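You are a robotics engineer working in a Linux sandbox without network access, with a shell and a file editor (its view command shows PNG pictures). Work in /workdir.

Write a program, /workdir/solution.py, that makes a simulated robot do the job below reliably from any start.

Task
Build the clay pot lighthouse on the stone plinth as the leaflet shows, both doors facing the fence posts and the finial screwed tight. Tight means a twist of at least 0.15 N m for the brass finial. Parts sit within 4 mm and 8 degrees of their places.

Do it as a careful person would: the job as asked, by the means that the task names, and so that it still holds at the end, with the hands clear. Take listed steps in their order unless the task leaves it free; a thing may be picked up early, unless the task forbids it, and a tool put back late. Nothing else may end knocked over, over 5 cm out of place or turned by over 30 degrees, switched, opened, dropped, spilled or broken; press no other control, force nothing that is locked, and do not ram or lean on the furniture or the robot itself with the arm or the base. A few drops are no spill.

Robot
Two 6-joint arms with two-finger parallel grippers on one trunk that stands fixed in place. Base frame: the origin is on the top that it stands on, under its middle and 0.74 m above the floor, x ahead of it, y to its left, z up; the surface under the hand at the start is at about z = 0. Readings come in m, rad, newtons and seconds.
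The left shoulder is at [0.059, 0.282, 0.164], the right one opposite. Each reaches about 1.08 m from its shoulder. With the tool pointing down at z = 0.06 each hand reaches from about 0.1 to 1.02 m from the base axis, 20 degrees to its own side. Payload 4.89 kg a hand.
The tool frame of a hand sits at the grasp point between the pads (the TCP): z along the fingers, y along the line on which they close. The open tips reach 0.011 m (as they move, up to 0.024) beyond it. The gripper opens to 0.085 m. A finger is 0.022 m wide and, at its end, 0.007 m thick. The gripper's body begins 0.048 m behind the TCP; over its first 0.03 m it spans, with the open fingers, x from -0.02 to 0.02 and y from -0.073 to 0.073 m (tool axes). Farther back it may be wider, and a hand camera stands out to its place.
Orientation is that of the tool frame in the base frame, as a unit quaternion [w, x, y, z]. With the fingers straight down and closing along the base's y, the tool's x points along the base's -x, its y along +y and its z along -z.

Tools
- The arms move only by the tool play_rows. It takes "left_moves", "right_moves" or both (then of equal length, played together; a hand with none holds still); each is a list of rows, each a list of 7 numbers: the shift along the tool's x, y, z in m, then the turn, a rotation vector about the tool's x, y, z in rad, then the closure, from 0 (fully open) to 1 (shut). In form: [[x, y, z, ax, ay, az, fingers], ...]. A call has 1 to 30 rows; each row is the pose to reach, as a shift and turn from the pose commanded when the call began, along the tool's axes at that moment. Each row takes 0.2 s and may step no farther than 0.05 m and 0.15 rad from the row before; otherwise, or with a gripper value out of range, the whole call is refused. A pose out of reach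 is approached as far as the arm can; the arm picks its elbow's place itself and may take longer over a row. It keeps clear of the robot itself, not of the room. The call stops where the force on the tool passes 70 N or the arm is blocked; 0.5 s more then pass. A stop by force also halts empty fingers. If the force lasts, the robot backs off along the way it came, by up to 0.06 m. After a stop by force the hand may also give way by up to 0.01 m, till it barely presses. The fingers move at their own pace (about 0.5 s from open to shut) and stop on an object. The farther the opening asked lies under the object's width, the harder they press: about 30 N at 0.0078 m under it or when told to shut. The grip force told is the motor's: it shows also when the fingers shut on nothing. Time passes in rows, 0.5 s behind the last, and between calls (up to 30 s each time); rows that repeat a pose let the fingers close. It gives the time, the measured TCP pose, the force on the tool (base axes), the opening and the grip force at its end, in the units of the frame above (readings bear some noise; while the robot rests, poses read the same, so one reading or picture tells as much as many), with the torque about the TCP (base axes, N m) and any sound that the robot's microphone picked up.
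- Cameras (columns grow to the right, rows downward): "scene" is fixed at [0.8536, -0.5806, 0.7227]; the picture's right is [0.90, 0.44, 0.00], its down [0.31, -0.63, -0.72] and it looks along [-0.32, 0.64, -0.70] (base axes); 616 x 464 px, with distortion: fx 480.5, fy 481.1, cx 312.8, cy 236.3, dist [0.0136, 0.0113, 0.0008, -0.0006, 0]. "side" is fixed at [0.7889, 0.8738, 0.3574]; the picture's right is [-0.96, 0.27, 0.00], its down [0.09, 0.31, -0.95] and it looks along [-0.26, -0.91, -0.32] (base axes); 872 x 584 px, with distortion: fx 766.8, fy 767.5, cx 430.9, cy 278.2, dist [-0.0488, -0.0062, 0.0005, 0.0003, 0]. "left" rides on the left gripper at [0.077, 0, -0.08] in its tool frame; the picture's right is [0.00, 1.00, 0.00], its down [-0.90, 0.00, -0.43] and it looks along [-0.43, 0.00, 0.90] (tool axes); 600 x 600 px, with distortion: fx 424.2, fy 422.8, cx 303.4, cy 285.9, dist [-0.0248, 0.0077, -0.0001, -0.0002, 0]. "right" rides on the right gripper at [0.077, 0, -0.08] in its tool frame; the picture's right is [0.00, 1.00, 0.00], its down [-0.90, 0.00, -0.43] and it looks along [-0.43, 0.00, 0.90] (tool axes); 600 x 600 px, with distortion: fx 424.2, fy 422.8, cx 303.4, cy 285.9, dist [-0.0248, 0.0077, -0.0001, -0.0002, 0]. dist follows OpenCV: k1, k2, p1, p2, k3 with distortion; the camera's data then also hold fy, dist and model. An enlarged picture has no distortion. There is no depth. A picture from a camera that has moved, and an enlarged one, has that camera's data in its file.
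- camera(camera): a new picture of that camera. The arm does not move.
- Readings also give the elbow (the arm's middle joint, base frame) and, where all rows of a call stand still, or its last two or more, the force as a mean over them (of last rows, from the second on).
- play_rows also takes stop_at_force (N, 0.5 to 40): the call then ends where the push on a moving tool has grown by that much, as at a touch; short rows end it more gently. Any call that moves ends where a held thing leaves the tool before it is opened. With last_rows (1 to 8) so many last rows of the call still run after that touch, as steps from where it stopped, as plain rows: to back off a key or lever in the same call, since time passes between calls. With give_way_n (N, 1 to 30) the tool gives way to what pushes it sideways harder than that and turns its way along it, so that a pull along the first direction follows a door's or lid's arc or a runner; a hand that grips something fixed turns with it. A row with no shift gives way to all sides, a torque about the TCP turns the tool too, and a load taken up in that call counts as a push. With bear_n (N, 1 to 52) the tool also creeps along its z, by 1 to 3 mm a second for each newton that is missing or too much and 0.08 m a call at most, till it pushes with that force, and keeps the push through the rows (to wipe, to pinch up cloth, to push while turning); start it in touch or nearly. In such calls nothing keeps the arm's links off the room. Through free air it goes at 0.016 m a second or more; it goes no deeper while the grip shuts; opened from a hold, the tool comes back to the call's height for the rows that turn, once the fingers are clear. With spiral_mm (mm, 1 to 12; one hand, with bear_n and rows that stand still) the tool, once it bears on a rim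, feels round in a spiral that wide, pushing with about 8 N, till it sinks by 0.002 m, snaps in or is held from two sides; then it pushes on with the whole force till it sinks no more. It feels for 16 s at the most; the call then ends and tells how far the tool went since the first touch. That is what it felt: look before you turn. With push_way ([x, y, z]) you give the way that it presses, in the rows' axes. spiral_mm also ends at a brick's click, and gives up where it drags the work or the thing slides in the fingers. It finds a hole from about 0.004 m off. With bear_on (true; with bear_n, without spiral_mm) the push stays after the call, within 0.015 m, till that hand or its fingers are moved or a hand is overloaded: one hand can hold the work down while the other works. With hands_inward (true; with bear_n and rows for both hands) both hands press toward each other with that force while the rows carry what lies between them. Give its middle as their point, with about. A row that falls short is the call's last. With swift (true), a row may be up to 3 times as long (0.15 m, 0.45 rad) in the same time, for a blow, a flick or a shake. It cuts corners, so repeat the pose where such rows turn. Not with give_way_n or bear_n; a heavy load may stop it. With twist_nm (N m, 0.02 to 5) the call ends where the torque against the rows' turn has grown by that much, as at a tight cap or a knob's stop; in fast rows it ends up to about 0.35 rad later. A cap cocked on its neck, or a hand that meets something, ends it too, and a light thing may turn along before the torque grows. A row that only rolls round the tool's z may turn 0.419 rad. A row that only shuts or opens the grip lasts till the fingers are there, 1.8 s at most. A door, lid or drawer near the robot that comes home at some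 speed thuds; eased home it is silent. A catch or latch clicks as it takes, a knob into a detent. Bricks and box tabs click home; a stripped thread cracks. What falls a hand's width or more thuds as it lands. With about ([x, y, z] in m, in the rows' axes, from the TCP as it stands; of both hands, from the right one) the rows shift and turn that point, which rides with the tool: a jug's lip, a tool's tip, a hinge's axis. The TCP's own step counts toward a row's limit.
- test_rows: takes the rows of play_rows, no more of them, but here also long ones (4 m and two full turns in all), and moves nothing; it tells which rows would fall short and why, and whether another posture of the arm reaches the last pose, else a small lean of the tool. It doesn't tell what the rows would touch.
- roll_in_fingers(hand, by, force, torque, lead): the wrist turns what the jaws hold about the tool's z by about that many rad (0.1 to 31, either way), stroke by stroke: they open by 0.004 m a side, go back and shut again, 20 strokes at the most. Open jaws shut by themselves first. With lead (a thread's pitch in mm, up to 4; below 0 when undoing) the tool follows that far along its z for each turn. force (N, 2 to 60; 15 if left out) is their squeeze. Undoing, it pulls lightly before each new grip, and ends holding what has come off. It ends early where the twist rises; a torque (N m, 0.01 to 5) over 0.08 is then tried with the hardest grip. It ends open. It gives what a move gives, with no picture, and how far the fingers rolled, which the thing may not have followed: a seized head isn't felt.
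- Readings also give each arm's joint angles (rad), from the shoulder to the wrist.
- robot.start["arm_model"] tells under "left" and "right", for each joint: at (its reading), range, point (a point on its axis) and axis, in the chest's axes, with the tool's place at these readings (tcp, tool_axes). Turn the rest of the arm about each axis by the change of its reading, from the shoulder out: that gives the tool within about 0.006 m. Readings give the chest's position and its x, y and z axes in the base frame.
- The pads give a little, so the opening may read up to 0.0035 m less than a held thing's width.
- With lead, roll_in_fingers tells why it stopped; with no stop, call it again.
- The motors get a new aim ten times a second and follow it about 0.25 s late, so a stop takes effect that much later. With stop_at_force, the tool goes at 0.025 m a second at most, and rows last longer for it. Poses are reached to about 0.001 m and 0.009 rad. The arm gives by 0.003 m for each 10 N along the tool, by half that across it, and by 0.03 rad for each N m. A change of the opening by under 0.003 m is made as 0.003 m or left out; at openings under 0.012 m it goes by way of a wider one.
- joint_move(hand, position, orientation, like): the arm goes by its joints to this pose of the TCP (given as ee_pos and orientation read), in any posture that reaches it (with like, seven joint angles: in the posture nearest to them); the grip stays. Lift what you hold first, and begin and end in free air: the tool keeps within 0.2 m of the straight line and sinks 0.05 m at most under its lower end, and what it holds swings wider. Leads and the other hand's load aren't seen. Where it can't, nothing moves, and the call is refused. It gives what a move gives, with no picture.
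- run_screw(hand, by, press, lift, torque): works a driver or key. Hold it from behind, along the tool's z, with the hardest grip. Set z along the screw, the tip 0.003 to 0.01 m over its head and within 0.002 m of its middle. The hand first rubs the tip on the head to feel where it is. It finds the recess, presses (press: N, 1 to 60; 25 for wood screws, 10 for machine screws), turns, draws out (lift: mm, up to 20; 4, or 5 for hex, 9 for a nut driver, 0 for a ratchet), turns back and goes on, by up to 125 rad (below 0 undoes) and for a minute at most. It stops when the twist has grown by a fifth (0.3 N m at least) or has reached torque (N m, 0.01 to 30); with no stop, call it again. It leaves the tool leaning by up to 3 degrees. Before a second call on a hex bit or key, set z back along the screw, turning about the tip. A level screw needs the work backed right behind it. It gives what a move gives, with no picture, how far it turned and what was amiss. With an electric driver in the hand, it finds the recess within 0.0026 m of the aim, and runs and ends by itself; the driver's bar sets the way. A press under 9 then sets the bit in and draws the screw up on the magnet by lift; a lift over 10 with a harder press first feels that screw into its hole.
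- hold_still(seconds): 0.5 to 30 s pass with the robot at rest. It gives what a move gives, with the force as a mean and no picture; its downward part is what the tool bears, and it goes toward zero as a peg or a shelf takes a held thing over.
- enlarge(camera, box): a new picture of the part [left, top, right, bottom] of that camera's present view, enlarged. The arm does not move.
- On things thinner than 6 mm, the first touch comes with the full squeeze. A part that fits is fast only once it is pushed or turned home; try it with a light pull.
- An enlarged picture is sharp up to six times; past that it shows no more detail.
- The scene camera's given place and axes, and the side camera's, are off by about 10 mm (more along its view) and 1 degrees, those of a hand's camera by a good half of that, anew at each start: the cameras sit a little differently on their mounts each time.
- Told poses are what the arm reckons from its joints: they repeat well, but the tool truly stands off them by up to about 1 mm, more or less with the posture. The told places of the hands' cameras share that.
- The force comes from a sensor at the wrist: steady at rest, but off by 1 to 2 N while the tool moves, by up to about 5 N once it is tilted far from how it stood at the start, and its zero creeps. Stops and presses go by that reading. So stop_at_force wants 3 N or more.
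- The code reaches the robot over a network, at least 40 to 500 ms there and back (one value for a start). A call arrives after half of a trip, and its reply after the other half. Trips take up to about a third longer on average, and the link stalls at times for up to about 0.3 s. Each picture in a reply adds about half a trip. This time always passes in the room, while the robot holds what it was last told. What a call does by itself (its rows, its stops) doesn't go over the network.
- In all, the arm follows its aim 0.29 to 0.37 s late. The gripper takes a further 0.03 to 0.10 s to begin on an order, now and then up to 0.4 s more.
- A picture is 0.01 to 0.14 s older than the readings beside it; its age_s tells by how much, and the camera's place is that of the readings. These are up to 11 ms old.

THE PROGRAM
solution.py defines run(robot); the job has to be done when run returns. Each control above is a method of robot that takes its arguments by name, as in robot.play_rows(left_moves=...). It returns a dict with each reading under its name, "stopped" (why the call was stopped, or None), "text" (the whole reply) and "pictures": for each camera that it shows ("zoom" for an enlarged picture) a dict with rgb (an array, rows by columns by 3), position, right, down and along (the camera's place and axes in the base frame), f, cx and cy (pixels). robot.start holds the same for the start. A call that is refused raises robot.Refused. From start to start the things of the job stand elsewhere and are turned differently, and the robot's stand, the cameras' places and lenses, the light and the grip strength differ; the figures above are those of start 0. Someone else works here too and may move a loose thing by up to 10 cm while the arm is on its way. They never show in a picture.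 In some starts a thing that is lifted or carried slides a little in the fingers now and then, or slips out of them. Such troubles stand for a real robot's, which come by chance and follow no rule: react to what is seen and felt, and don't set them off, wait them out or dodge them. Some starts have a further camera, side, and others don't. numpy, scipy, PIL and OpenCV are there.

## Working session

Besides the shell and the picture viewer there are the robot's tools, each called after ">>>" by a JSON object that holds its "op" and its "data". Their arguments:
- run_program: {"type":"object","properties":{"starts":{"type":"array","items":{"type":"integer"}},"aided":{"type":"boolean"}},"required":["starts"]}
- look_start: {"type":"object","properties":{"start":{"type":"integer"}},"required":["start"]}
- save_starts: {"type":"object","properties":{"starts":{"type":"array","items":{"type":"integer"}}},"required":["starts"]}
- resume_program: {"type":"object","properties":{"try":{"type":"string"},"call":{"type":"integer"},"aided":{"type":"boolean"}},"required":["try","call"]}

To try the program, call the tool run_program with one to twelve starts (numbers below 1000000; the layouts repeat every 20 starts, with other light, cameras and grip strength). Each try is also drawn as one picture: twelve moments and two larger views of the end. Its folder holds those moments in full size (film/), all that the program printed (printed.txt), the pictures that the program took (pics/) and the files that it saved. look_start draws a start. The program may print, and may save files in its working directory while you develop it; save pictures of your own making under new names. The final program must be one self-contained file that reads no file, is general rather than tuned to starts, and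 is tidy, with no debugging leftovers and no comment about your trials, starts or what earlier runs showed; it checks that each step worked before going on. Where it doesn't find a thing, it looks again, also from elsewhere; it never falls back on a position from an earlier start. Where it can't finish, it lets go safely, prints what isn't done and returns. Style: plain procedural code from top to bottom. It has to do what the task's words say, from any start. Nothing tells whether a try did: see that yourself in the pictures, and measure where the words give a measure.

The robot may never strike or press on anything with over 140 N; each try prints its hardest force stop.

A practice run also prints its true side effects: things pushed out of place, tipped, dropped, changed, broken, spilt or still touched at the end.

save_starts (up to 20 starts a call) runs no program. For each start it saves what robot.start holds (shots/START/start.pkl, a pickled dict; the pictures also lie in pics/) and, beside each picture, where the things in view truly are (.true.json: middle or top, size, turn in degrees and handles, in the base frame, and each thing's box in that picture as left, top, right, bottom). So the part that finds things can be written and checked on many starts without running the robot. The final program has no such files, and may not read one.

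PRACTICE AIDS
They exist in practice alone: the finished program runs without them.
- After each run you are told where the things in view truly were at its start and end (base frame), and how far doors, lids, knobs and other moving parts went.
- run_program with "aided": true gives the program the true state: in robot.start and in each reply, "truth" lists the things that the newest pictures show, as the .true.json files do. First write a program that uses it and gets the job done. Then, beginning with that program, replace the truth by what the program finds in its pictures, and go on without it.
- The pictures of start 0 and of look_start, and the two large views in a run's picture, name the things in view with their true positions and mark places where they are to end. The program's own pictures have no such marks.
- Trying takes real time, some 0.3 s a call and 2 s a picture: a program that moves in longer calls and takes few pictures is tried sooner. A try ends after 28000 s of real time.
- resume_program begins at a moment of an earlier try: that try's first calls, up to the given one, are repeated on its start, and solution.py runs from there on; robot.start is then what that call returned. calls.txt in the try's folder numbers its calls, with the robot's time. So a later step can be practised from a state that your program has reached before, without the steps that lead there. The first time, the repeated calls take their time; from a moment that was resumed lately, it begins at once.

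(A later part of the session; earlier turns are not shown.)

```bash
        goal, yaw = choose_goal(hand)
        go(hand, *holding_pose(located(hand, goal, yaw), goal.get("clear", LIFT)))
        STATE["clear"] = pose(hand)[0][2]
        view = snap(hand)
        if not measure_held(view) and "place" in goal:
            raise Trouble(f"the {goal['kind']} has shifted in the fingers")
        if not plinth_has_moved():
            break
    if "place" in goal:
        track_plinth(view)
    goal = located(hand, goal, yaw)
    slide(hand, *holding_pose(goal, goal.get("clear", LIFT)))
    return goal


def sink(hand, depth, step, force):
    """Lowers the hand till it touches, first easing off whatever pushes it sideways."""
    p, R = STATE["aim"][hand]
    push = (reading(hand, "contact_force") - STATE["free"]) * [1, 1, 0]
    if np.linalg.norm(push) > 1.2:
        slide(hand, p + unit(push) * min(0.0002 + np.linalg.norm(push) / 4500, 0.0015), R, touching=True)
    return rise(hand, -depth, step, touching=True, stop_at_force=force)


def bring_to_entry(hand, goal, shift=0):
    slide(hand, *holding_pose(goal, goal["entry"] + 0.003, shift), 0.005, stop_at_force=5)
    if height_over(goal) > goal["entry"] + 0.006:
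        raise Trouble(f"the {goal['kind']} met something over its place")
    STATE["free"] = reading(hand, "contact_force")


def thread_on(hand, goal):
    """Feels for the hole in widening rings till the part sinks."""
    for shift in RINGS:
        bring_to_entry(hand, goal, shift)
        for _ in range(2):
            sink(hand, height_over(goal) - goal["entry"] + 0.0055, 0.001, 4)
            log("thread", shift * 1000, (held_part()["p"] - goal["p"] - goal["entry"] * UP) * 1000, reading(hand, "contact_force") - STATE["free"])  # DEV
            if height_over(goal) < goal["entry"] - 0.004:
                return
        rise(hand, goal["entry"] + 0.003 - height_over(goal))
    raise Trouble(f"the {goal['kind']} doesn't go on")


def seat(hand, goal):
    """Takes the part straight down till it rests."""
    for _ in range(14):
        height = height_over(goal)
        log("seat", (held_part()["p"] - goal["p"]) * 1000, reading(hand, "contact_force") - STATE["free"])  # DEV
        if height < 0.007:
            sink(hand, height + 0.004, 0.0008, 5)
            log("seated", (held_part()["p"] - goal["p"]) * 1000, reading(hand, "contact_force") - STATE["free"])  # DEV
            if height_over(goal) < 0.0035 or "place" not in goal:
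                return
        elif not sink(hand, min(height - 0.005, 0.04), 0.004, 12 if "place" in goal else 5):
            if "place" not in goal and height_over(goal) < 0.025:
                return
    raise Trouble(f"the {goal['kind']} sticks")


def screw_tight(hand, goal):
    """Turns the finial down the rod's thread till the wrist feels the torque, with the finial low."""
    low, STATE["held"] = holding_pose(goal, 0)[0][2], None
    STATE["opening"][hand] = 2 * KINDS["finial"]["radius"] + SPARE
    for by, torque in ((20, TORQUE), (13, TORQUE), (10, TORQUE), (6, TORQUE), (5, 0.21), (5, 0.18), (5, 0.18)):
        stopped = call("roll_in_fingers", hand=hand, by=by, lead=PITCH, torque=torque)["stopped"]
        height = pose(hand)[0][2] - low
        log("screw", stopped, STATE["reply"].get("fingers rolled"), "%.1f" % (height * 1000), torque)  # DEV
        if "torque asked" in str(stopped) and height < 0.0035:
            print(f"The finial took a twist of {torque} N m.")
            return
        if stopped and height >= 0.0035:
            call("roll_in_fingers", hand=hand, by=-3, lead=-PITCH)
        elif height < -0.0005:
            set_fingers(hand, STATE["opening"][hand])
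            rise(hand, 0.001 - height)
    raise Trouble("the finial doesn't get tight")


def let_go(hand):
    """Opens the fingers a little and backs off."""
    width = STATE["held"]["width"] + SPARE if STATE["held"] else STATE["opening"][hand] or OPEN
    STATE["held"] = None
    set_fingers(hand, min(width, OPEN))
    p, R = pose(hand)
    slide(hand, p - APPROACH * R[:, 2], R, 0.012)
    STATE["opening"][hand] = OPEN
    slide(hand, *standoff(p, R))


def set_down(hand):
    """Brings the held part to its goal and lets go of it there; gives that goal."""
    held = STATE["held"]
    goal = located(hand, held["goals"][0], held["yaw"]) if held["on_rod"] else hover(hand)
    STATE.update(free=reading(hand, "contact_force"), last=goal["p"])
    checkpoint("hover")  # DEV
    if goal.get("screw"):
        if not held["on_rod"]:
            bring_to_entry(hand, goal)
            for _ in range(2):
                sink(hand, height_over(goal) - goal["entry"] + 0.004, 0.0008, 4)
                log("thread", (held_part()["p"] - goal["p"] - goal["entry"] * UP) * 1000, reading(hand, "contact_force") - STATE["free"])  # DEV
        screw_tight(hand, goal)
    else:
        if "place" in goal:
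            thread_on(hand, goal)
        seat(hand, goal)
    let_go(hand)
    return dict(goal, door=held["door"])


# ---------------------------------------------------------------- the job


def leaflet_steps():
    """Each part's seat in the plinth's frame, the height over it at which its hole meets the
    rod, the dowel or the deck, and the height at which it is clear of them."""
    steps = []
    for peg, tip, kinds in ((ROD, KINDS["rod"]["height"], ORDER[:9]), (DOWEL, KINDS["dowel"]["height"], ORDER[9:11])):
        top = DECK
        for kind in kinds:
            profile = KINDS[kind]["profile"]
            ceiling = profile[0, 1]
            foot = max(top - ceiling, DECK)
            steps.append(dict(kind=kind, place=peg + foot * UP, entry=tip - foot - ceiling, clear=tip - foot + 0.02))
            top = foot + (profile[-2, 1] if kind == "saucer" else KINDS[kind]["height"])
    for hole in HOLES:
        steps.append(dict(kind="post", place=hole - HOLE_DEPTH * UP, entry=HOLE_DEPTH, clear=HOLE_DEPTH + 0.03,
                          sunk=HOLE_DEPTH + 0.001))
    return [dict(step, number=number, door=step["kind"] in DOORS, screw=step["kind"] == "finial")
            for number, step in enumerate(steps)]


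def seen_at_seat(step, view, raised=0.0):
    """The step's part as a view shows it at its seat, or None."""
    seat_ = located(view["hand"], step)
    seat_["p"] = seat_["p"] + raised * UP
    part = fit_part([view], seat_, ties(0.02, 0.0015, 0.001), (0.003, 0.002, 0.0012), trust=0.7)
    log("placed", step["kind"], (centre(part) - centre(seat_)) * 1000, "lean %.1f score %.2f" % (np.degrees(lean(part)), part["score"]))  # DEV
    if part["score"] > 0.5 and np.linalg.norm(centre(part) - centre(seat_)) < 0.0035 and lean(part) < 0.1:
        return part
    return None


def accept(step, view, tight):
    """Counts a step as done if a view shows its part seated, with the door to the fence and the
    finial tight. A seated part that fails in these counts as loose again. Gives False for an empty seat."""
    track_plinth(view)
    part = seen_at_seat(step, view)
    if step["screw"] and not tight:
        part = part or seen_at_seat(step, view, 0.005)
    if part is None:
        return False
    part["flat"], done = True, True
    if step["screw"] and not tight:
        part["clear"], done = 0, False
    elif step["door"]:
        STATE["loose"].append(part)
        learn_door(part, [view])
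        forget(part)
        error = np.degrees(yaw_of(part["R"] @ STATE["plinth"]["right"]["R"].T))
        log("door error %.1f" % error)  # DEV
        done = abs(error) < 5
    STATE["built" if done else "loose"].append(part)
    return True


def look_for_seated(step, tight=False):
    """Looks at a step's seat from two sides, and accepts what stands there."""
    seat_ = located("right", step)
    return any(accept(step, look_at(centre(seat_), seat_["R"] @ [1, side, 2]), tight) for side in (-0.7, 0.7))


def advance(step):
    """One move toward a step: a part goes to its seat, or to a free place on the way there."""
    if not STATE["held"]:
        plinth_has_moved()
        plan = choose_move(located("right", step))
        log("plan", plan["part"]["kind"], "cost %.1f" % plan["cost"], plan["hand"], "tilt", plan["grip"]["tilt"], "roll %.0f yaw %.0f" % (np.degrees(plan["roll"]), np.degrees(plan["yaw"])), plan["part"]["p"] * 1000, plan["goal"]["p"] * 1000)  # DEV
        STATE["trying"] = (plan["hand"], plan["grip"]["tilt"])
        take(plan)
    hand = STATE["busy"]
    part = set_down(hand)
    if "place" not in part:
        STATE["loose"].append(part)
        confirm(part, [snap(hand)])
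        return
    plinth_has_moved()
    if not accept(step, snap(hand), tight=True) and not look_for_seated(step, tight=True):
        raise Trouble(f"the {step['kind']} isn't on its seat")


def recover(step):
    """Gets clear after a trouble. A part still held is tried once more and then put aside;
    a part that was lost is looked for."""
    hand, held = STATE["busy"], STATE["held"]
    STATE["failed"].append(STATE["trying"])
    if held:
        rise(hand, max(STATE["clear"] - pose(hand)[0][2], 0), 0.005, touching=True)
        held["misses"] += 1
        if held["misses"] > 1:
            held["goals"] = free_spots(held_part(), 8)
        return
    if STATE["opening"][hand] < OPEN:
        STATE["opening"][hand] = max(STATE["opening"][hand], reading(hand, "width") + SPARE)
        let_go(hand)
    plinth_has_moved()
    near_seat = np.hypot(*(STATE["last"] - located("right", step)["p"])[:2]) < 0.05
    if step["kind"] in missing_kinds() and near_seat:
        look_for_seated(step)
    if missing_kinds():
        search_near(STATE["last"])


def undone():
    done = [part["number"] for part in STATE["built"]]
    return [step for step in leaflet_steps() if step["number"] not in done]


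def build():
    """Works through the leaflet, with a limited number of moves for each part."""
    while undone():
        step, troubled = undone()[0], False
        STATE["failed"] = []
        for _ in range(10):
            checkpoint("step")  # DEV
            try:
                recover(step) if troubled else advance(step)
                troubled = False
            except Trouble as trouble:
                print("Trouble:", trouble)
                log("TROUBLE", trouble)  # DEV
                troubled = True
            if STATE["built"] and STATE["built"][-1]["number"] == step["number"]:
                break
        else:
            raise Trouble(f"the {step['kind']} couldn't be brought to its place")


def withdraw():
    """Puts down what is still held and takes the hand out of the way."""
    hand = STATE["busy"]
    if STATE["held"]:
        try:
            rise(hand, max(STATE["clear"] - pose(hand)[0][2], 0), 0.005, touching=True)
            STATE["held"]["goals"] = free_spots(held_part(), 12)
            STATE["loose"].append(set_down(hand))
        except Trouble:
            rise(hand, -pose(hand)[0][2], 0.005, stop_at_force=5)
    if STATE["opening"][hand] < OPEN:
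        let_go(hand)
    park(hand)


def run(robot):
    unknown_bench = dict(p=np.array([0.5, 0.04, 0]), R=np.eye(3), half=np.array([0.28, 0.22]), top=0.235)
    STATE.update(robot=robot, reply=robot.start, mount={hand: np.zeros(6) for hand in HANDS}, wood={}, plinth={},
                 watched={}, opening=dict.fromkeys(HANDS, OPEN), busy=None, held=None, trying=None, loose=[],
                 built=[], last=unknown_bench["p"], boards=[unknown_bench], furniture=-UP[None])
    STATE["aim"] = {hand: pose(hand) for hand in HANDS}
    try:
        if not resumed():  # DEV
            survey()  # DEVINDENT
        build()
    except Trouble as trouble:
        print("Stopped:", trouble)
    try:
        withdraw()
    except Trouble as trouble:
        print("The hand isn't clear:", trouble)
    print("Not done: " + ", ".join(step["kind"] for step in undone()) if undone() else "The lighthouse is built.")
E
cat dev/m_head.py dev/m_tail.py > dev/m.py; rm dev/m_head.py dev/m_tail.py; sed -i 's/^STATE = dict(mount={}, wood={}, plinth={})/STATE = {}/' dev/v.py
sed -i "s/mask_fingers(v); v.setdefault('screens',\[\]);/v.setdefault('screens',[]); v.setdefault('robot',np.c_[carried(*v['tool'],finger_balls(v.get('width',0)))]); mask_robot(v);/" dev/lv.py
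python3 build.py dev; python3 -m pyflakes solution.py 2>&1 | head; python3 -c "
import solution as M
for s in M.leaflet_steps(): print(s['kind'],s['place'][2].round(4),round(s['entry'],4))"
```

```text
python3.13: No module named pyflakes
white pot 0.022 0.1406
spacer 0.088 0.136
red pot 0.0736 0.1
spacer 0.1286 0.0954
small pot 0.1182 0.0594
saucer 0.1692 0.0548
bead 0.1739 0.0501
lantern roof 0.1999 0.0241
finial 0.2159 0.0081
cottage pot 0.022 0.0156
cottage roof 0.064 0.011
post 0.01 0.012
post 0.01 0.012
post 0.01 0.012
post 0.01 0.012
```

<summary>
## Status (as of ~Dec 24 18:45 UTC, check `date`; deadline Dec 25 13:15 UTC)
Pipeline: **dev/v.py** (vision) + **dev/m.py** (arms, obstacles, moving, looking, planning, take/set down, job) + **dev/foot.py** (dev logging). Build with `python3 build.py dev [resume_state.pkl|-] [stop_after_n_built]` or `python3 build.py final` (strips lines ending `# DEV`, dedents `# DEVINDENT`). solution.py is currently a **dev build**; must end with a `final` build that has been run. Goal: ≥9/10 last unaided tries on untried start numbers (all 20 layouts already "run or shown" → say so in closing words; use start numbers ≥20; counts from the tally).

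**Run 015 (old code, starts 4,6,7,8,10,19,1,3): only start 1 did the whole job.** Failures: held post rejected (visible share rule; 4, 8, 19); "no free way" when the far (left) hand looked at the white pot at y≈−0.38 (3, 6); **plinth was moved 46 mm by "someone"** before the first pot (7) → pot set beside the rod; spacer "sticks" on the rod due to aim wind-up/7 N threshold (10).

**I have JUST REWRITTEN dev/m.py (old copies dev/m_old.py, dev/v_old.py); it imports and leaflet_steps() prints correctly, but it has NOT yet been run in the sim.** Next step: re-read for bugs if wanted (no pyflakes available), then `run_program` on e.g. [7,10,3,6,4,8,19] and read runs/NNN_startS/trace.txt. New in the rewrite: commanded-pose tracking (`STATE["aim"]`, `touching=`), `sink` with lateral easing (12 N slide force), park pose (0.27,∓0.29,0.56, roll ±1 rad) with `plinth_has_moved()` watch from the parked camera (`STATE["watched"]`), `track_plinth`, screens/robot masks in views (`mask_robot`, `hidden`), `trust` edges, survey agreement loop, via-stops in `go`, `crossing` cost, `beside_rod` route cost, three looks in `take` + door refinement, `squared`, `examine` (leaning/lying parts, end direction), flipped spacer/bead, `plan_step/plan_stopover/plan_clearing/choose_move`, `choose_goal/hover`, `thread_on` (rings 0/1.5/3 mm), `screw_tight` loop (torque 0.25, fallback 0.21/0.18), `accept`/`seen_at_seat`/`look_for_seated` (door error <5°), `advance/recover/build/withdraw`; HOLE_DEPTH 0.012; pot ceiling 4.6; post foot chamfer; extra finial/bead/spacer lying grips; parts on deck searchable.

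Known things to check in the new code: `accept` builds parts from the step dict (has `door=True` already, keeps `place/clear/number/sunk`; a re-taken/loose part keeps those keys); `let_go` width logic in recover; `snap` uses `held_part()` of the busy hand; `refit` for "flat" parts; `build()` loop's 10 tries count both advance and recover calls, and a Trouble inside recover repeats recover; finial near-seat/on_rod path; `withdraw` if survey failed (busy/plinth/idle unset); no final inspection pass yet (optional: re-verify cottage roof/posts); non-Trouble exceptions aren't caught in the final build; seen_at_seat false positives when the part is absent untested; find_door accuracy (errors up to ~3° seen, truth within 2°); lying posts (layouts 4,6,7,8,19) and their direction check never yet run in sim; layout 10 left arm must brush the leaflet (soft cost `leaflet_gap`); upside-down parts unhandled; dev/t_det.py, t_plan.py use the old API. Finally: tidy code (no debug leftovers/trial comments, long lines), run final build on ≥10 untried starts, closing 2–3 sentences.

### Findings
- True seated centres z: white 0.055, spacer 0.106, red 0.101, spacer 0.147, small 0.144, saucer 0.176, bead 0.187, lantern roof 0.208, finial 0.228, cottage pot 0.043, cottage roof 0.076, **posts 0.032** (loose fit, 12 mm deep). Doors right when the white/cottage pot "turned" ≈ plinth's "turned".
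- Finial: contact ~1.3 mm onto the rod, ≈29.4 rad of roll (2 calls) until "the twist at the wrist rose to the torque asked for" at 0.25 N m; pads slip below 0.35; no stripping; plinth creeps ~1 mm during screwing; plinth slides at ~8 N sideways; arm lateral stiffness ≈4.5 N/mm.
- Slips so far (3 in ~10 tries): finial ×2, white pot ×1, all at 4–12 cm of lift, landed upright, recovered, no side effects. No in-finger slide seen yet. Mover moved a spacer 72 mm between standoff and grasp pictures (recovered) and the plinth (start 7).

```bash
cd /workdir && ls && wc -l dev/*.py && cat build.py && cat dev/foot.py
```

```text
build.py
dev
ed.py
exp.sh
mont.py
pics
runs
shots
solution.py
start0
tru.py
    59 dev/base.py
    99 dev/c1.py
    26 dev/chroma.py
    57 dev/fitprof.py
    42 dev/foot.py
    17 dev/lv.py
  1113 dev/m.py
   814 dev/m_old.py
    12 dev/show.py
    43 dev/t_cal.py
    38 dev/t_det.py
    18 dev/t_door.py
    12 dev/t_ik.py
    14 dev/t_leaf.py
    10 dev/t_leaf2.py
    25 dev/t_plan.py
    21 dev/t_why.py
   632 dev/v.py
   607 dev/v_old.py
    56 dev/vis0.py
  3715 total
import sys,re
"""build.py dev [resume.pkl|-] [stop_after] | final"""
src=open('/workdir/dev/v.py').read().rstrip('\n')+'\n'+open('/workdir/dev/m.py').read()
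if sys.argv[1]=='final':
    out=[]
    for l in src.split('\n'):
        if l.endswith('# DEV'): continue
        if l.endswith('# DEVINDENT'): l=l[4:].replace('  # DEVINDENT','')
        out.append(l)
    src='\n'.join(out)
else:
    res=sys.argv[2] if len(sys.argv)>2 and sys.argv[2]!='-' else ''
    if res and not res.startswith('/'): res='/workdir/'+res
    src+='\nRESUME=%r\nSTOP_AFTER=%d\n'%(res,int(sys.argv[3]) if len(sys.argv)>3 else 99)+open('/workdir/dev/foot.py').read()
open('/workdir/solution.py','w').write(src)


import pickle, os, time, traceback
np.set_printoptions(precision=1, suppress=True, linewidth=200)
DEV = dict(n=0, views=0)
def log(*a):
    with open("trace.txt", "a") as f:
        print("%4d %6.1f" % (DEV["n"], STATE["reply"]["time"]), *a, file=f)
def trace(name, arguments, reply):
    DEV["n"] += 1
    if name == "camera": return
    h = "left" if "left_moves" in arguments or arguments.get("hand") == "left" else "right"
    rows = arguments.get(h + "_moves", [])
    with open("moves.txt", "a") as f:
        print(DEV["n"], reply.get("time"), name, h, len(rows), reading(h, "ee_pos") * 1000, "F", reply[h + "_contact_force"], "T", reply[h + "_wrist_torque"], "w", reply[h + "_width"], reply[h + "_grasp_force"], reply[h + "_joint angles"], str(reply["stopped"])[:150], file=f)
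    if reply["stopped"] and "as much as was asked" not in reply["stopped"]: log("STOP", reply["stopped"])
def keep(view):
    os.makedirs("views", exist_ok=True)
    v = dict(view); img = v.pop("img"); v.pop("free")
    v["png"] = cv2.imencode(".png", np.round(img).astype(np.uint8))[1]
    v["held"] = STATE["held"]; v["mount"] = dict(STATE["mount"]); v["wood"] = dict(STATE["wood"])
    pickle.dump(v, open("views/%04d.pkl" % DEV["n"], "wb"))
def checkpoint(tag):
    os.makedirs("states", exist_ok=True)
    pickle.dump({k: v for k, v in STATE.items() if k != "robot"}, open("states/%04d_%s.pkl" % (DEV["n"], tag), "wb"))
    if tag == "step" and len(STATE["built"]) >= STOP_AFTER: raise SystemExit
def resumed():
    if not RESUME: return False
    reply = STATE["reply"]
    STATE.update(pickle.load(open(RESUME, "rb")))
    if "left_ee_pos" in reply: STATE["reply"] = reply
    DEV["n"] = int(os.path.basename(RESUME)[:4])
    return True
_run = run
def run(robot):
    try:
        _run(robot)
    except SystemExit:
        pass
    except Exception:
        print(traceback.format_exc()[-1500:])
    checkpoint("end")
```

```bash
cd /workdir && sed -n 1,520p dev/m.py
```

```text
def refit(views, part, reaches=(0.005, 0.003, 0.002, 0.0012)):
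    stiffness = ties(0.002, 0.004, 0.0002) if part.get("flat") else ties(0.05, 0.004, 0.0015)
    return fit_part(views, part, stiffness, reaches, trust=0.7)


def settle(views, part):
    """Sets a part that stands nearly upright flat on the wood or stone under it."""
    level = min((0, BOARD_TOP, DECK), key=lambda level: abs(level - part["p"][2]))
    if lean(part) < min(0.003 / KINDS[part["kind"]]["radius"], 0.25) and abs(level - part["p"][2]) < 0.005:
        middle = np.r_[centre(part)[:2], level + KINDS[part["kind"]]["height"] / 2]
        return refit(views, dict(part, **posed(part["kind"], middle, turn_z(yaw_of(part["R"]))), flat=True))
    axis = part["R"][:, 2]
    level = unit(np.cross(axis, UP))
    return dict(part, R=np.c_[np.cross(level, axis), level, axis], flat=False)


# ---------------------------------------------------------------- the arms

HANDS = ("right", "left")
SHOULDER = np.array([0.06, -0.42, 0.164])
UPPER_ARM, FOREARM, WRIST_ASIDE, WRIST_LINK, HAND_LENGTH = 0.425, 0.392, 0.134, 0.1, 0.242
JOINT_LOW, JOINT_HIGH = np.array([[-0.8, -1.2, 0.3, -1.0, 0.3, -2.98], [2.2, 1.6, 2.75, 4.6, 2.84, 2.98]])
HAND_BALLS = np.vstack([[(0, y, z, 0.024) for y in (-0.02, 0, 0.02) for z in (-0.072, -0.095)],
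                        chain((0, 0, -0.125, 0.042), (0, 0, -0.19, 0.044), 4),
                        [(-0.04, 0, -0.082, 0.02), (-0.04, 0, -0.105, 0.02), (0.05, 0, -0.11, 0.02)],
                        [(0.08, y, -0.093, 0.03) for y in (-0.006, 0.006)]])
UPPER_BALLS = 20
ROLLS = np.arange(24) * np.pi / 12


def mirror(hand):
    return np.array([1, 1 if hand == "right" else -1, 1])


def other_hand(hand):
    return HANDS[hand == "right"]


def dot(a, b):
    return (a * b).sum(-1)


def hand_axes(roll, tilt):
    """Fingers down, tilted so that the camera is on the upper side, and rolled about the vertical."""
    return turn(np.multiply.outer(roll, UP)) @ turn([0, np.pi + tilt, 0])


def joints_for(hand, p, R):
    """The six joint angles for poses of the TCP; NaN where the arm can't take the pose."""
    x, z = R[..., 0] * mirror(hand), R[..., 2] * mirror(hand)
    wrist = p * mirror(hand) - HAND_LENGTH * z - SHOULDER
    with np.errstate(invalid="ignore"):
        swing = np.arctan2(wrist[..., 1], wrist[..., 0]) - np.arcsin(
            WRIST_ASIDE / np.hypot(wrist[..., 0], wrist[..., 1]))
        out = np.stack([np.cos(swing), np.sin(swing), 0 * swing], -1)
        side = np.cross(UP, out)
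        link = unit(np.cross(z, side))
        far, high = dot(wrist - WRIST_LINK * link, out), (wrist - WRIST_LINK * link)[..., 2]
        bend = np.arccos((far ** 2 + high ** 2 - UPPER_ARM ** 2 - FOREARM ** 2) / (2 * UPPER_ARM * FOREARM))
        lift = np.arctan2(far, high) - np.arctan2(FOREARM * np.sin(bend), UPPER_ARM + FOREARM * np.cos(bend))
        return np.stack([swing, lift, bend, lift + bend + np.arctan2(link[..., 2], dot(link, out)),
                         np.arccos(dot(z, side)), np.arctan2(dot(np.cross(x, link), z), -dot(link, x))], -1)


def arm_shape(hand, q):
    """The TCP, the tool's axes and the balls that fill the arm (shoulder first), for joint angles."""
    swing, lift, bend, nod, wave, roll = np.moveaxis(q[..., None], -2, 0)
    out = np.cos(swing) * [1, 0, 0] + np.sin(swing) * [0, 1, 0]
    side = np.cross(UP, out)
    upper, fore, link = (np.sin(a) * out + np.cos(a) * UP for a in (lift, lift + bend, lift + bend + np.pi / 2 - nod))
    elbow = SHOULDER + UPPER_ARM * upper
    first = elbow + FOREARM * fore + WRIST_ASIDE * side
    second = first + WRIST_LINK * link
    z = np.cos(wave) * side + np.sin(wave) * np.cross(side, link)
    x = np.sin(roll) * np.cross(link, z) - np.cos(roll) * link
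    limbs = [(SHOULDER + 0.07 * side, SHOULDER + 0.16 * side, 0.06, 4),
             (SHOULDER + 0.138 * side, elbow + 0.138 * side, 0.051, UPPER_BALLS - 4),
             (elbow + 0.14 * side, elbow + 0.02 * side, 0.06, 3),
             (elbow, elbow + FOREARM * fore, 0.048, 9), (first - 0.15 * side, first, 0.048, 4),
             (first - 0.015 * link, second, 0.048, 3), (second - 0.015 * z, second + 0.03 * z, 0.046, 2)]
    middles = np.concatenate([np.linspace(a, b, count, axis=-2) for a, b, _, count in limbs], -2) * mirror(hand)
    radii = np.concatenate([np.full(count, radius) for _, _, radius, count in limbs])
    p, x, z = (v * mirror(hand) for v in (second + HAND_LENGTH * z, x, z))
    return p, np.stack([x, np.cross(z, x), z], -1), (middles, radii)


# ---------------------------------------------------------------- what is in the way


@functools.cache
def surface(kind, step=0.003):
    profile = KINDS[kind]["profile"]
    points = []
    for a, b in zip(profile, profile[1:]):
        for r, z in np.linspace(a, b, 1 + int(np.linalg.norm(b - a) / step), endpoint=False):
            angle = np.linspace(0, 2 * np.pi, 2 + int(2 * np.pi * r / step), endpoint=False)
            points.append(np.c_[r * np.cos(angle), r * np.sin(angle), z + 0 * angle])
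    return np.vstack(points)


def furniture_points():
    """The leaflet's stand and the rag, as points."""
    leaflet, rag = STATE["leaflet"], STATE["rag"]
    sheet = grid(-LEAFLET_LENGTH, 0.004, -LEAFLET_HALF, LEAFLET_HALF + 0.004, 0.008, 0.004).reshape(-1, 3)
    sheet = np.vstack([sheet[:, ::-1] * [1, 1, -1] @ SHEET.T, sheet[sheet[:, 0] > -0.16]])
    points = [leaflet["p"] + sheet @ leaflet["R"].T]
    if len(rag):
        spread = ((rag - rag.mean(0)) ** 2).sum(1)
        top = 0.11 * np.sqrt(np.clip(1 - spread / (2 * spread.mean()), 0.03, 1))
        points += [np.c_[rag[:, :2], share * top] for share in (0.25, 0.5, 0.75, 1)]
    return np.vstack(points)


def obstacles(without=None):
    """All that stands on the bench but one part, as a tree of points."""
    things = [part for part in STATE["loose"] + STATE["built"] if part is not without]
    if "right" in STATE["plinth"]:
        things += pegs(STATE["plinth"]["right"])
    points = [part["p"] + surface(part["kind"]) @ part["R"].T for part in things]
    return cKDTree(np.vstack(points + [STATE["furniture"]]), balanced_tree=False, compact_nodes=False)


def slab_gap(points):
    """Distance to the bench, the boards and the plinth."""
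    gap = points[..., 2]
    for slab in STATE["boards"] + [dict(plinth, half=PLINTH_HALF, top=DECK) for plinth in STATE["plinth"].values()]:
        out = np.maximum(abs((points - slab["p"]) @ slab["R"])[..., :2] - slab["half"], 0)
        gap = np.minimum(gap, np.sqrt(dot(out, out) + np.maximum(points[..., 2] - slab["top"], 0) ** 2))
    return gap


def leaflet_gap(arm):
    """The upper arm passes close behind the leaflet, and some places can't be reached without brushing it."""
    if "leaflet" not in STATE:
        return np.ones(arm[0].shape[:-2])
    local = (arm[0] - STATE["leaflet"]["p"]) @ STATE["leaflet"]["R"] @ SHEET
    beyond = local - np.clip(local, [0, -LEAFLET_HALF, 0], [0, LEAFLET_HALF, LEAFLET_LENGTH])
    return (np.linalg.norm(beyond, axis=-1) - arm[1]).min(-1)


def bulk(p, R, arm):
    """A few big balls round an arm and its hand."""
    hand = carried(p, R, np.array([[0, 0, -0.04, 0.08], [0.03, 0, -0.11, 0.085], [0, 0, -0.18, 0.05]]))
    return np.concatenate([arm[0][..., ::2, :], hand[0]], -2), np.r_[arm[1][::2] + 0.01, hand[1]]


def ball_gap(one, other):
    between = np.linalg.norm(one[0][..., :, None, :] - other[0][..., None, :, :], axis=-1)
    return (between - one[1][:, None] - other[1]).min((-1, -2))


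def leeway(hand, q, width, scene, load=None):
    """The room left for the fingers, the hand, the arm and the joints, each as a multiple of what
    is barely comfortable. It is below 0 where a posture can't be had."""
    room = np.full(q.shape[:-1] + (5,), -1e3)
    spare = np.nan_to_num(np.minimum(q - JOINT_LOW, JOINT_HIGH - q).min(-1), nan=-1)
    fits = spare > -0.07
    p, R, arm = arm_shape(hand, q[fits])
    tips = finger_balls(width)
    if load:
        points = load["p"] + surface(load["kind"], 0.009) @ load["R"].T
        tips = np.vstack([tips, np.c_[points, np.full(len(points), 0.002)]])
    groups = [carried(p, R, tips), carried(p, R, HAND_BALLS), (arm[0][:, UPPER_BALLS:], arm[1][UPPER_BALLS:])]
    gaps = [(np.minimum(scene.query(middles, distance_upper_bound=far)[0], far) - radii).min(-1)
            for (middles, radii), far in zip(groups, (0.05, 0.09, 0.14))]
    floors = [(slab_gap(middles) - radii).min(-1) for middles, radii in groups]
    other = other_hand(hand)
    idle = ball_gap(bulk(p, R, arm), bulk(*arm_shape(other, STATE["idle"][other])))
    own = ball_gap((groups[1][0], groups[1][1] + 0.01), (arm[0][:, :32], arm[1][:32]))
    room[fits] = np.stack([np.minimum((gaps[0] - 0.001) / 0.004, floors[0] / 0.0003),
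                           np.minimum((gaps[1] - 0.003) / 0.008, (floors[1] - 0.001) / 0.003),
                           (np.min([gaps[2], floors[2], own, idle - 0.01], 0) - 0.008) / 0.02,
                           (spare[fits] + 0.01) / 0.08,
                           1 / np.interp(leaflet_gap(arm), [-0.06, 0, 0.004, 0.015], [25, 6, 1, 0.01])], -1)
    return room


def crossing(hand, p):
    """A cost for reaching over to the other hand's side."""
    return 10 * np.maximum(p[..., 1] * mirror(hand)[1] - 0.12, 0)


def crowding(room):
    return np.where((room > 0).all(-1), (1 / np.maximum(room, 1e-3)).sum(-1), np.inf)


# ---------------------------------------------------------------- moving


class Trouble(Exception):
    """Something didn't go as planned."""


def call(name, **arguments):
    robot = STATE["robot"]
    try:
        reply = getattr(robot, name)(**arguments)
    except robot.Refused as refusal:
        raise Trouble(f"{name} was refused: {refusal}") from None
    if "left_ee_pos" in reply:
        STATE["reply"] = reply
    if "hand" in arguments:
        STATE["aim"][arguments["hand"]] = pose(arguments["hand"])
    trace(name, arguments, reply)  # DEV
    return reply


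def reading(hand, name):
    return np.array(STATE["reply"][f"{hand}_{name}"], float)


def pose(hand):
    return reading(hand, "ee_pos"), Rotation.from_quat(np.roll(reading(hand, "orientation"), -1)).as_matrix()


def joints(hand):
    return np.delete(reading(hand, "joint angles"), 2)


def check_hold(hand, stopped):
    if "left the tool" in str(stopped):
        call("hold_still", seconds=1)
    held = STATE["held"]
    if held and reading(hand, "width") < held["width"] / 2:
        STATE.update(held=None, last=pose(hand)[0])
        raise Trouble(f"the {held['kind']} slipped out of the fingers")


def play(hand, places, axes, touching=False, **options):
    """Takes the TCP through these poses; gives False where a touch or a block stopped it.

    Rows count from the commanded pose, which is kept as "aim". In free air the aim is drawn
    toward the measured pose, which takes out the arm's steady error."""
    closure = float(np.clip(1 - STATE["opening"][hand] / OPEN, 0, 1))
    for first in range(0, len(places), 20):
        (p0, R0), poses = STATE["aim"][hand], list(zip(places, axes))[first:first + 20]
        rows = [[*map(float, (p - p0) @ R0), *map(float, rotvec(R0.T @ R)), closure] for p, R in poses]
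        stopped = call("play_rows", **{f"{hand}_moves": rows}, **options)["stopped"]
        (p, R), (p1, R1) = poses[-1], pose(hand)
        short = np.linalg.norm(p1 - p) > 0.01
        share = 1 if stopped or short else 0 if touching else 0.5
        STATE["aim"][hand] = p + share * (p1 - p), turn(share * rotvec(R1 @ R.T)) @ R
        check_hold(hand, stopped)
        if stopped:
            return False
        if short:
            raise Trouble("the arm fell short")
    return True


def slide(hand, p, R, step=0.02, **options):
    """A straight move; gives False where a touch stopped it."""
    p0, R0 = STATE["aim"][hand]
    spin = rotvec(R @ R0.T)
    count = int(max(np.linalg.norm(p - p0) / step, np.linalg.norm(spin) / 0.1)) + 1
    share = np.arange(1, count + 1)[:, None] / count
    return play(hand, p0 + share * (p - p0), turn(share * spin) @ R0, **options)


def rise(hand, height, step=0.015, **options):
    p, R = STATE["aim"][hand]
    return slide(hand, p + height * UP, R, step, **options)


def set_fingers(hand, opening):
    STATE["opening"][hand] = opening
    rise(hand, 0, touching=True)


def find_route(hand, start, end, scene):
    """The best way between two poses: up to some level, across by the joints, and down."""
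    best, width = (np.inf, None), max(STATE["opening"][hand], float(reading(hand, "width")))
    middle = STATE["plinth"]["right"]["p"] if STATE["plinth"] else np.zeros(3)
    for level in (0, 0.13, 0.19, 0.25, 0.31, 0.37, 0.43):
        up, down = (joints_for(hand, np.linspace(p, np.r_[p[:2], max(p[2], level)], 2 + int(
            max(level - p[2], 0) / 0.012)), R[None]) for p, R in (start, end))
        if np.isnan(up).any() or np.isnan(down).any():
            continue
        legs = [up, np.linspace(up[-1], down[-1], 2 + int(abs(down[-1] - up[-1]).max() / 0.03)), down[::-1]]
        q = np.vstack(legs)
        room = leeway(hand, q, width, scene, STATE["held"])
        room -= np.minimum(room[0] - 0.3, 0)
        across = arm_shape(hand, legs[1])[0] - middle
        beside_rod = (np.hypot(across[:, 0], across[:, 1]) < 0.18) & (across[:, 2] < 0.25)
        cost = 0.012 * len(q) + 0.1 * beside_rod.sum() + crowding(room.min(0) / 2) + crowding(room / 2).mean()
        if cost < best[0] and abs(np.diff(q, axis=0)).max() < 0.3:
            best = (cost, legs)
    return best[1]


def park_pose(hand):
    """High up and out of the other hand's way, with the plinth in the camera's view."""
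    return np.array([0.27, -0.29, 0.56]) * mirror(hand), hand_axes(mirror(hand)[1], 0)


def go(hand, p, R):
    """Moves through free air to a pose, round all that is known to stand there."""
    use(hand)
    scene = obstacles()
    legs = find_route(hand, pose(hand), (p, R), scene)
    stops = [(np.array(place) * mirror(hand), hand_axes(roll * mirror(hand)[1], 0))
             for roll in (0.0, 2.0, -1.5) for place in ((0.52, -0.25, 0.4), (0.56, 0.0, 0.36), (0.58, 0.2, 0.2))]
    while legs is None:
        if not stops:
            raise Trouble("there is no free way")
        stop = stops.pop(0)
        halves = find_route(hand, pose(hand), stop, scene), find_route(hand, stop, (p, R), scene)
        legs = None if None in halves else halves[0] + halves[1]
    rows = []
    for q in legs:
        places, axes, _ = arm_shape(hand, q)
        effort = np.max([np.linalg.norm(np.diff(places, axis=0), axis=1) / 0.038,
                         np.linalg.norm(rotvec(axes[1:] @ np.swapaxes(axes[:-1], 1, 2)), axis=1) / 0.12,
                         abs(np.diff(q, axis=0)).max(1) / 0.2], 0)
        if effort.sum() > 1e-3:
            count = int(effort.sum()) + 1
            marks = np.r_[np.arange(1, count), count - 0.3, count] / count * effort.sum()
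            rows.append(np.stack([np.interp(marks, np.r_[0, effort.cumsum()], angles) for angles in q.T], 1))
    if rows and not play(hand, *arm_shape(hand, np.vstack(rows))[:2]):
        raise Trouble("the arm was stopped on its way")


def park(hand):
    if np.linalg.norm(pose(hand)[0] - park_pose(hand)[0]) > 0.005:
        go(hand, *park_pose(hand))
    STATE["idle"][hand] = joints_for(hand, *pose(hand))


def use(hand):
    """Parks the other hand before this one goes to work."""
    if STATE["busy"] not in (None, hand):
        park(STATE["busy"])
    STATE["busy"] = hand


def unfold(hand):
    """Brings an arm that begins with its shoulder turned back into the usual posture."""
    if abs(joints(hand) - joints_for(hand, *pose(hand))).max() < 0.3:
        return
    home = joints_for(hand, np.array([0.35, -0.29, 0.49]) * mirror(hand), hand_axes(0.0, 0))
    for q in np.linspace(joints(hand), home, 9)[1:]:
        p, R, _ = arm_shape(hand, q)
        try:
            call("joint_move", hand=hand, position=p.tolist(), like=np.insert(q, 2, 0).tolist(),
                 orientation=np.roll(Rotation.from_matrix(R).as_quat(), 1).tolist())
        except Trouble:
            continue


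# ---------------------------------------------------------------- looking

SURVEY = [(0.35, 0.27, 0.52, 33), (0.39, 0.33, 0.47, 12), (0.52, 0.31, 0.47, 0), (0.54, 0.16, 0.45, 0),
          (0.44, 0.2, 0.5, 18), (0.48, 0.07, 0.49, 20)]
SURVEY_SHIFTS = [(0, 0, 0), (-0.04, 0.04, -0.04), (0, -0.04, -0.07)]
BENCH = (0.14, 0.78, -0.6, 0.72)
DOORS = ("white pot", "cottage pot")


def held_part():
    p, R = pose(STATE["busy"])
    return dict(kind=STATE["held"]["kind"], p=p + R @ STATE["held"]["p"], R=R @ STATE["held"]["R"])


def snap(hand):
    other = other_hand(hand)
    p, R, arm = arm_shape(other, joints(other))
    gripper = carried(p, R, np.vstack([finger_balls(float(reading(other, "width"))), HAND_BALLS]))
    picture = call("camera", camera=hand)["pictures"][hand]
    view = make_view(picture, hand, pose(hand)[0], float(reading(hand, "width")),
                     np.vstack([np.c_[arm], np.c_[gripper]]), STATE["built"] + ([held_part()] if STATE["held"] else []))
    keep(view)  # DEV
    return view


def overview(hand, shift):
    """Pictures of this hand's half of the bench from above."""
    views = []
    STATE["opening"][hand] = OPEN
    for x, y, z, tilt in SURVEY:
        R = hand_axes(0.0, np.radians(tilt))
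        go(hand, np.array([x, -y, z]) * mirror(hand) + [0, 0.04, 0] + shift - R @ CAMERA_PLACE, R)
        views.append(snap(hand))
    return views


def measure_plinth(hand, views):
    """Looks down on the plinth from three sides, and learns its place and the camera's mount.

    Also notes how it looks from the hand's parking place."""
    _, middle, yaw = max((spot_plinth(view) for view in views[-2:]), key=lambda sighting: sighting[0])
    above = np.r_[(middle + turn_z(yaw) @ ROD)[:2], 0.33]
    close = []
    for roll in np.radians([-90, 150, 30]) * mirror(hand)[1]:
        go(hand, above, hand_axes(roll, 0))
        close.append(snap(hand))
    plinth = calibrate(views[2:] + close)
    park(hand)
    if plinth["score"] > 0.5:
        watched = STATE["watched"][hand] = fit_plinth([snap(hand)], plinth, (5, 3, 2, 2))
        log("plinth", hand, plinth["p"] * 1000, np.degrees(yaw_of(plinth["R"])), plinth["score"], STATE["mount"][hand] * 1000, "parked", (watched["p"] - plinth["p"]) * 1000, watched["score"])  # DEV
        plinth["score"] = min(plinth["score"], watched["score"] + 0.1) * (plinth_shift(plinth, watched) < 0.008)
    return plinth


def plinth_shift(old, new):
    """How far the plinth's corners go between two poses, at the most."""
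    return np.linalg.norm(new["p"] - old["p"]) + np.hypot(*PLINTH_HALF) * abs(yaw_of(new["R"] @ old["R"].T))


def move_plinth(old, new):
    spin, middle = new["R"] @ old["R"].T, old["p"]
    for thing in [*STATE["built"], *STATE["plinth"].values(), *STATE["watched"].values()]:
        thing.update(p=new["p"] + spin @ (thing["p"] - middle), R=spin @ thing["R"])


def track_plinth(view):
    """Follows the plinth, which may creep under a push, where a close view shows enough of it."""
    old = STATE["plinth"][view["hand"]]
    new = fit_plinth([view], old, (6, 4, 3, 2, 2))
    log("track", (new["p"] - old["p"]) * 1000, "%.2f %.2f" % (np.degrees(yaw_of(new["R"] @ old["R"].T)), new["score"]))  # DEV
    if new["score"] > 0.85:
        move_plinth(old, new)


def plinth_has_moved():
    """Looks at the plinth with the parked hand's camera, and takes note if it stands elsewhere now."""
    view = snap(other_hand(STATE["busy"]))
    old = STATE["watched"][view["hand"]]
    new = fit_plinth([view], old, (4, 3, 2))
    log("watch", (new["p"] - old["p"]) * 1000, "%.2f %.2f" % (np.degrees(yaw_of(new["R"] @ old["R"].T)), new["score"]))  # DEV
    if new["score"] < 0.8:
        _, middle, yaw = spot_plinth(view, yaw_of(old["R"]) + np.radians(np.arange(-60, 61, 4)))
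        far = fit_plinth([dict(view, screens=[])], dict(p=middle * [1, 1, 0], R=turn_z(yaw)), (7, 5, 3, 2, 2))
        log("WATCH", (far["p"] - old["p"]) * 1000, "%.2f %.2f" % (np.degrees(yaw_of(far["R"] @ old["R"].T)), far["score"]))  # DEV
        new = max(new, far, key=lambda plinth: plinth["score"])
    if new["score"] < 0.6 or plinth_shift(old, new) < 0.005:
        return False
    print("The plinth has been moved.")
    move_plinth(old, new)
    return True


def look_at(point, toward, distance=0.22):
    """A picture of a point, from as near the given direction as there is room for."""
    R = np.vstack([hand_axes(ROLLS, np.radians(tilt)) for tilt in (-20, 0, 20)])
    along = R @ CAMERA_AXES[:, 2]
    scene, choices = obstacles(), []
    for hand in HANDS:
        for far in (distance, distance + 0.07, distance + 0.14):
            p = point - far * along - R @ CAMERA_PLACE
            q = joints_for(hand, p, R)
            cost = (crowding(leeway(hand, q, OPEN, scene) / 3) + 20 * (1 + along @ unit(toward)) + 12 * far
                    + 0.3 * abs(np.nan_to_num(q - joints(hand))).max(1) + (hand != STATE["busy"]) + crossing(hand, p))
            choices += [(cost[k], hand, p[k], R[k]) for k in np.argsort(cost)[:2] if cost[k] < np.inf]
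    for _, hand, p, R in sorted(choices, key=lambda choice: choice[0])[:5]:
        STATE["opening"][hand] = OPEN
        try:
            go(hand, p, R)
        except Trouble:
            continue
        return snap(hand)
    raise Trouble("there is no room to look")


def learn_door(pot, views):
    """Turns the pot's own x to its door; looks round the pot where the door doesn't show."""
    for _ in range(5):
        bearing, seen = find_door(views, pot) if views else (0, False)
        if seen:
            pot.update(R=pot["R"] @ turn_z(bearing), door=True)
            return
        views = views + [look_at(centre(pot), pot["R"] @ turn_z(bearing)[:, 0] + UP)]
    forget(pot)
    raise Trouble(f"the door of the {pot['kind']} doesn't show")


def forget(part):
    STATE.update(loose=[other for other in STATE["loose"] if other is not part], last=part["p"])


def confirm(part, views):
    """Measures a part anew; where it isn't there any more, it is struck from the loose ones."""
    seen = refit(views[-1:], part)
    if seen["score"] > 0.45 and len(views) > 1:
        seen = refit(views, seen)
    log("confirm", part["kind"], (centre(seen) - centre(part)) * 1000, "lean %.1f score %.2f" % (np.degrees(lean(seen)), seen["score"]))  # DEV
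    if seen["score"] < 0.45 or np.linalg.norm(centre(seen) - centre(part)) > 0.008:
        forget(part)
        raise Trouble(f"the {part['kind']} isn't where it was")
    part.update(seen)


def flipped(part):
    return posed(part["kind"], centre(part), part["R"] * [1, -1, -1])


def examine(part):
    """Measures a part that leans or lies from two sides, and which of its ends is which."""
    aside = unit(np.cross(part["R"][:, 2], UP))
    views = [look_at(centre(part), UP + share * aside, distance=0.19) for share in (-0.4, 0.4)]
    if lean(part) > LYING:
        fits = [refit(views, guess, (0.005, 0.003, 0.002, 0.001, 0.0008)) for guess in (part, flipped(part))]
        log("ends", [round(fit["score"], 2) for fit in fits])  # DEV
        part.update(max(fits, key=lambda fit: fit["score"]))
    confirm(part, views)
    part.update(settle(views, part), examined=True, door=False)


def missing_kinds():
    kinds = list(ORDER)
    for part in STATE["loose"] + STATE["built"]:
        kinds.remove(part["kind"])
    return kinds


def take_stock(views, area=BENCH):
    """Adds the missing parts that these views show to the loose ones."""
    known = STATE["loose"] + STATE["built"] + pegs(STATE["plinth"]["right"])
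```

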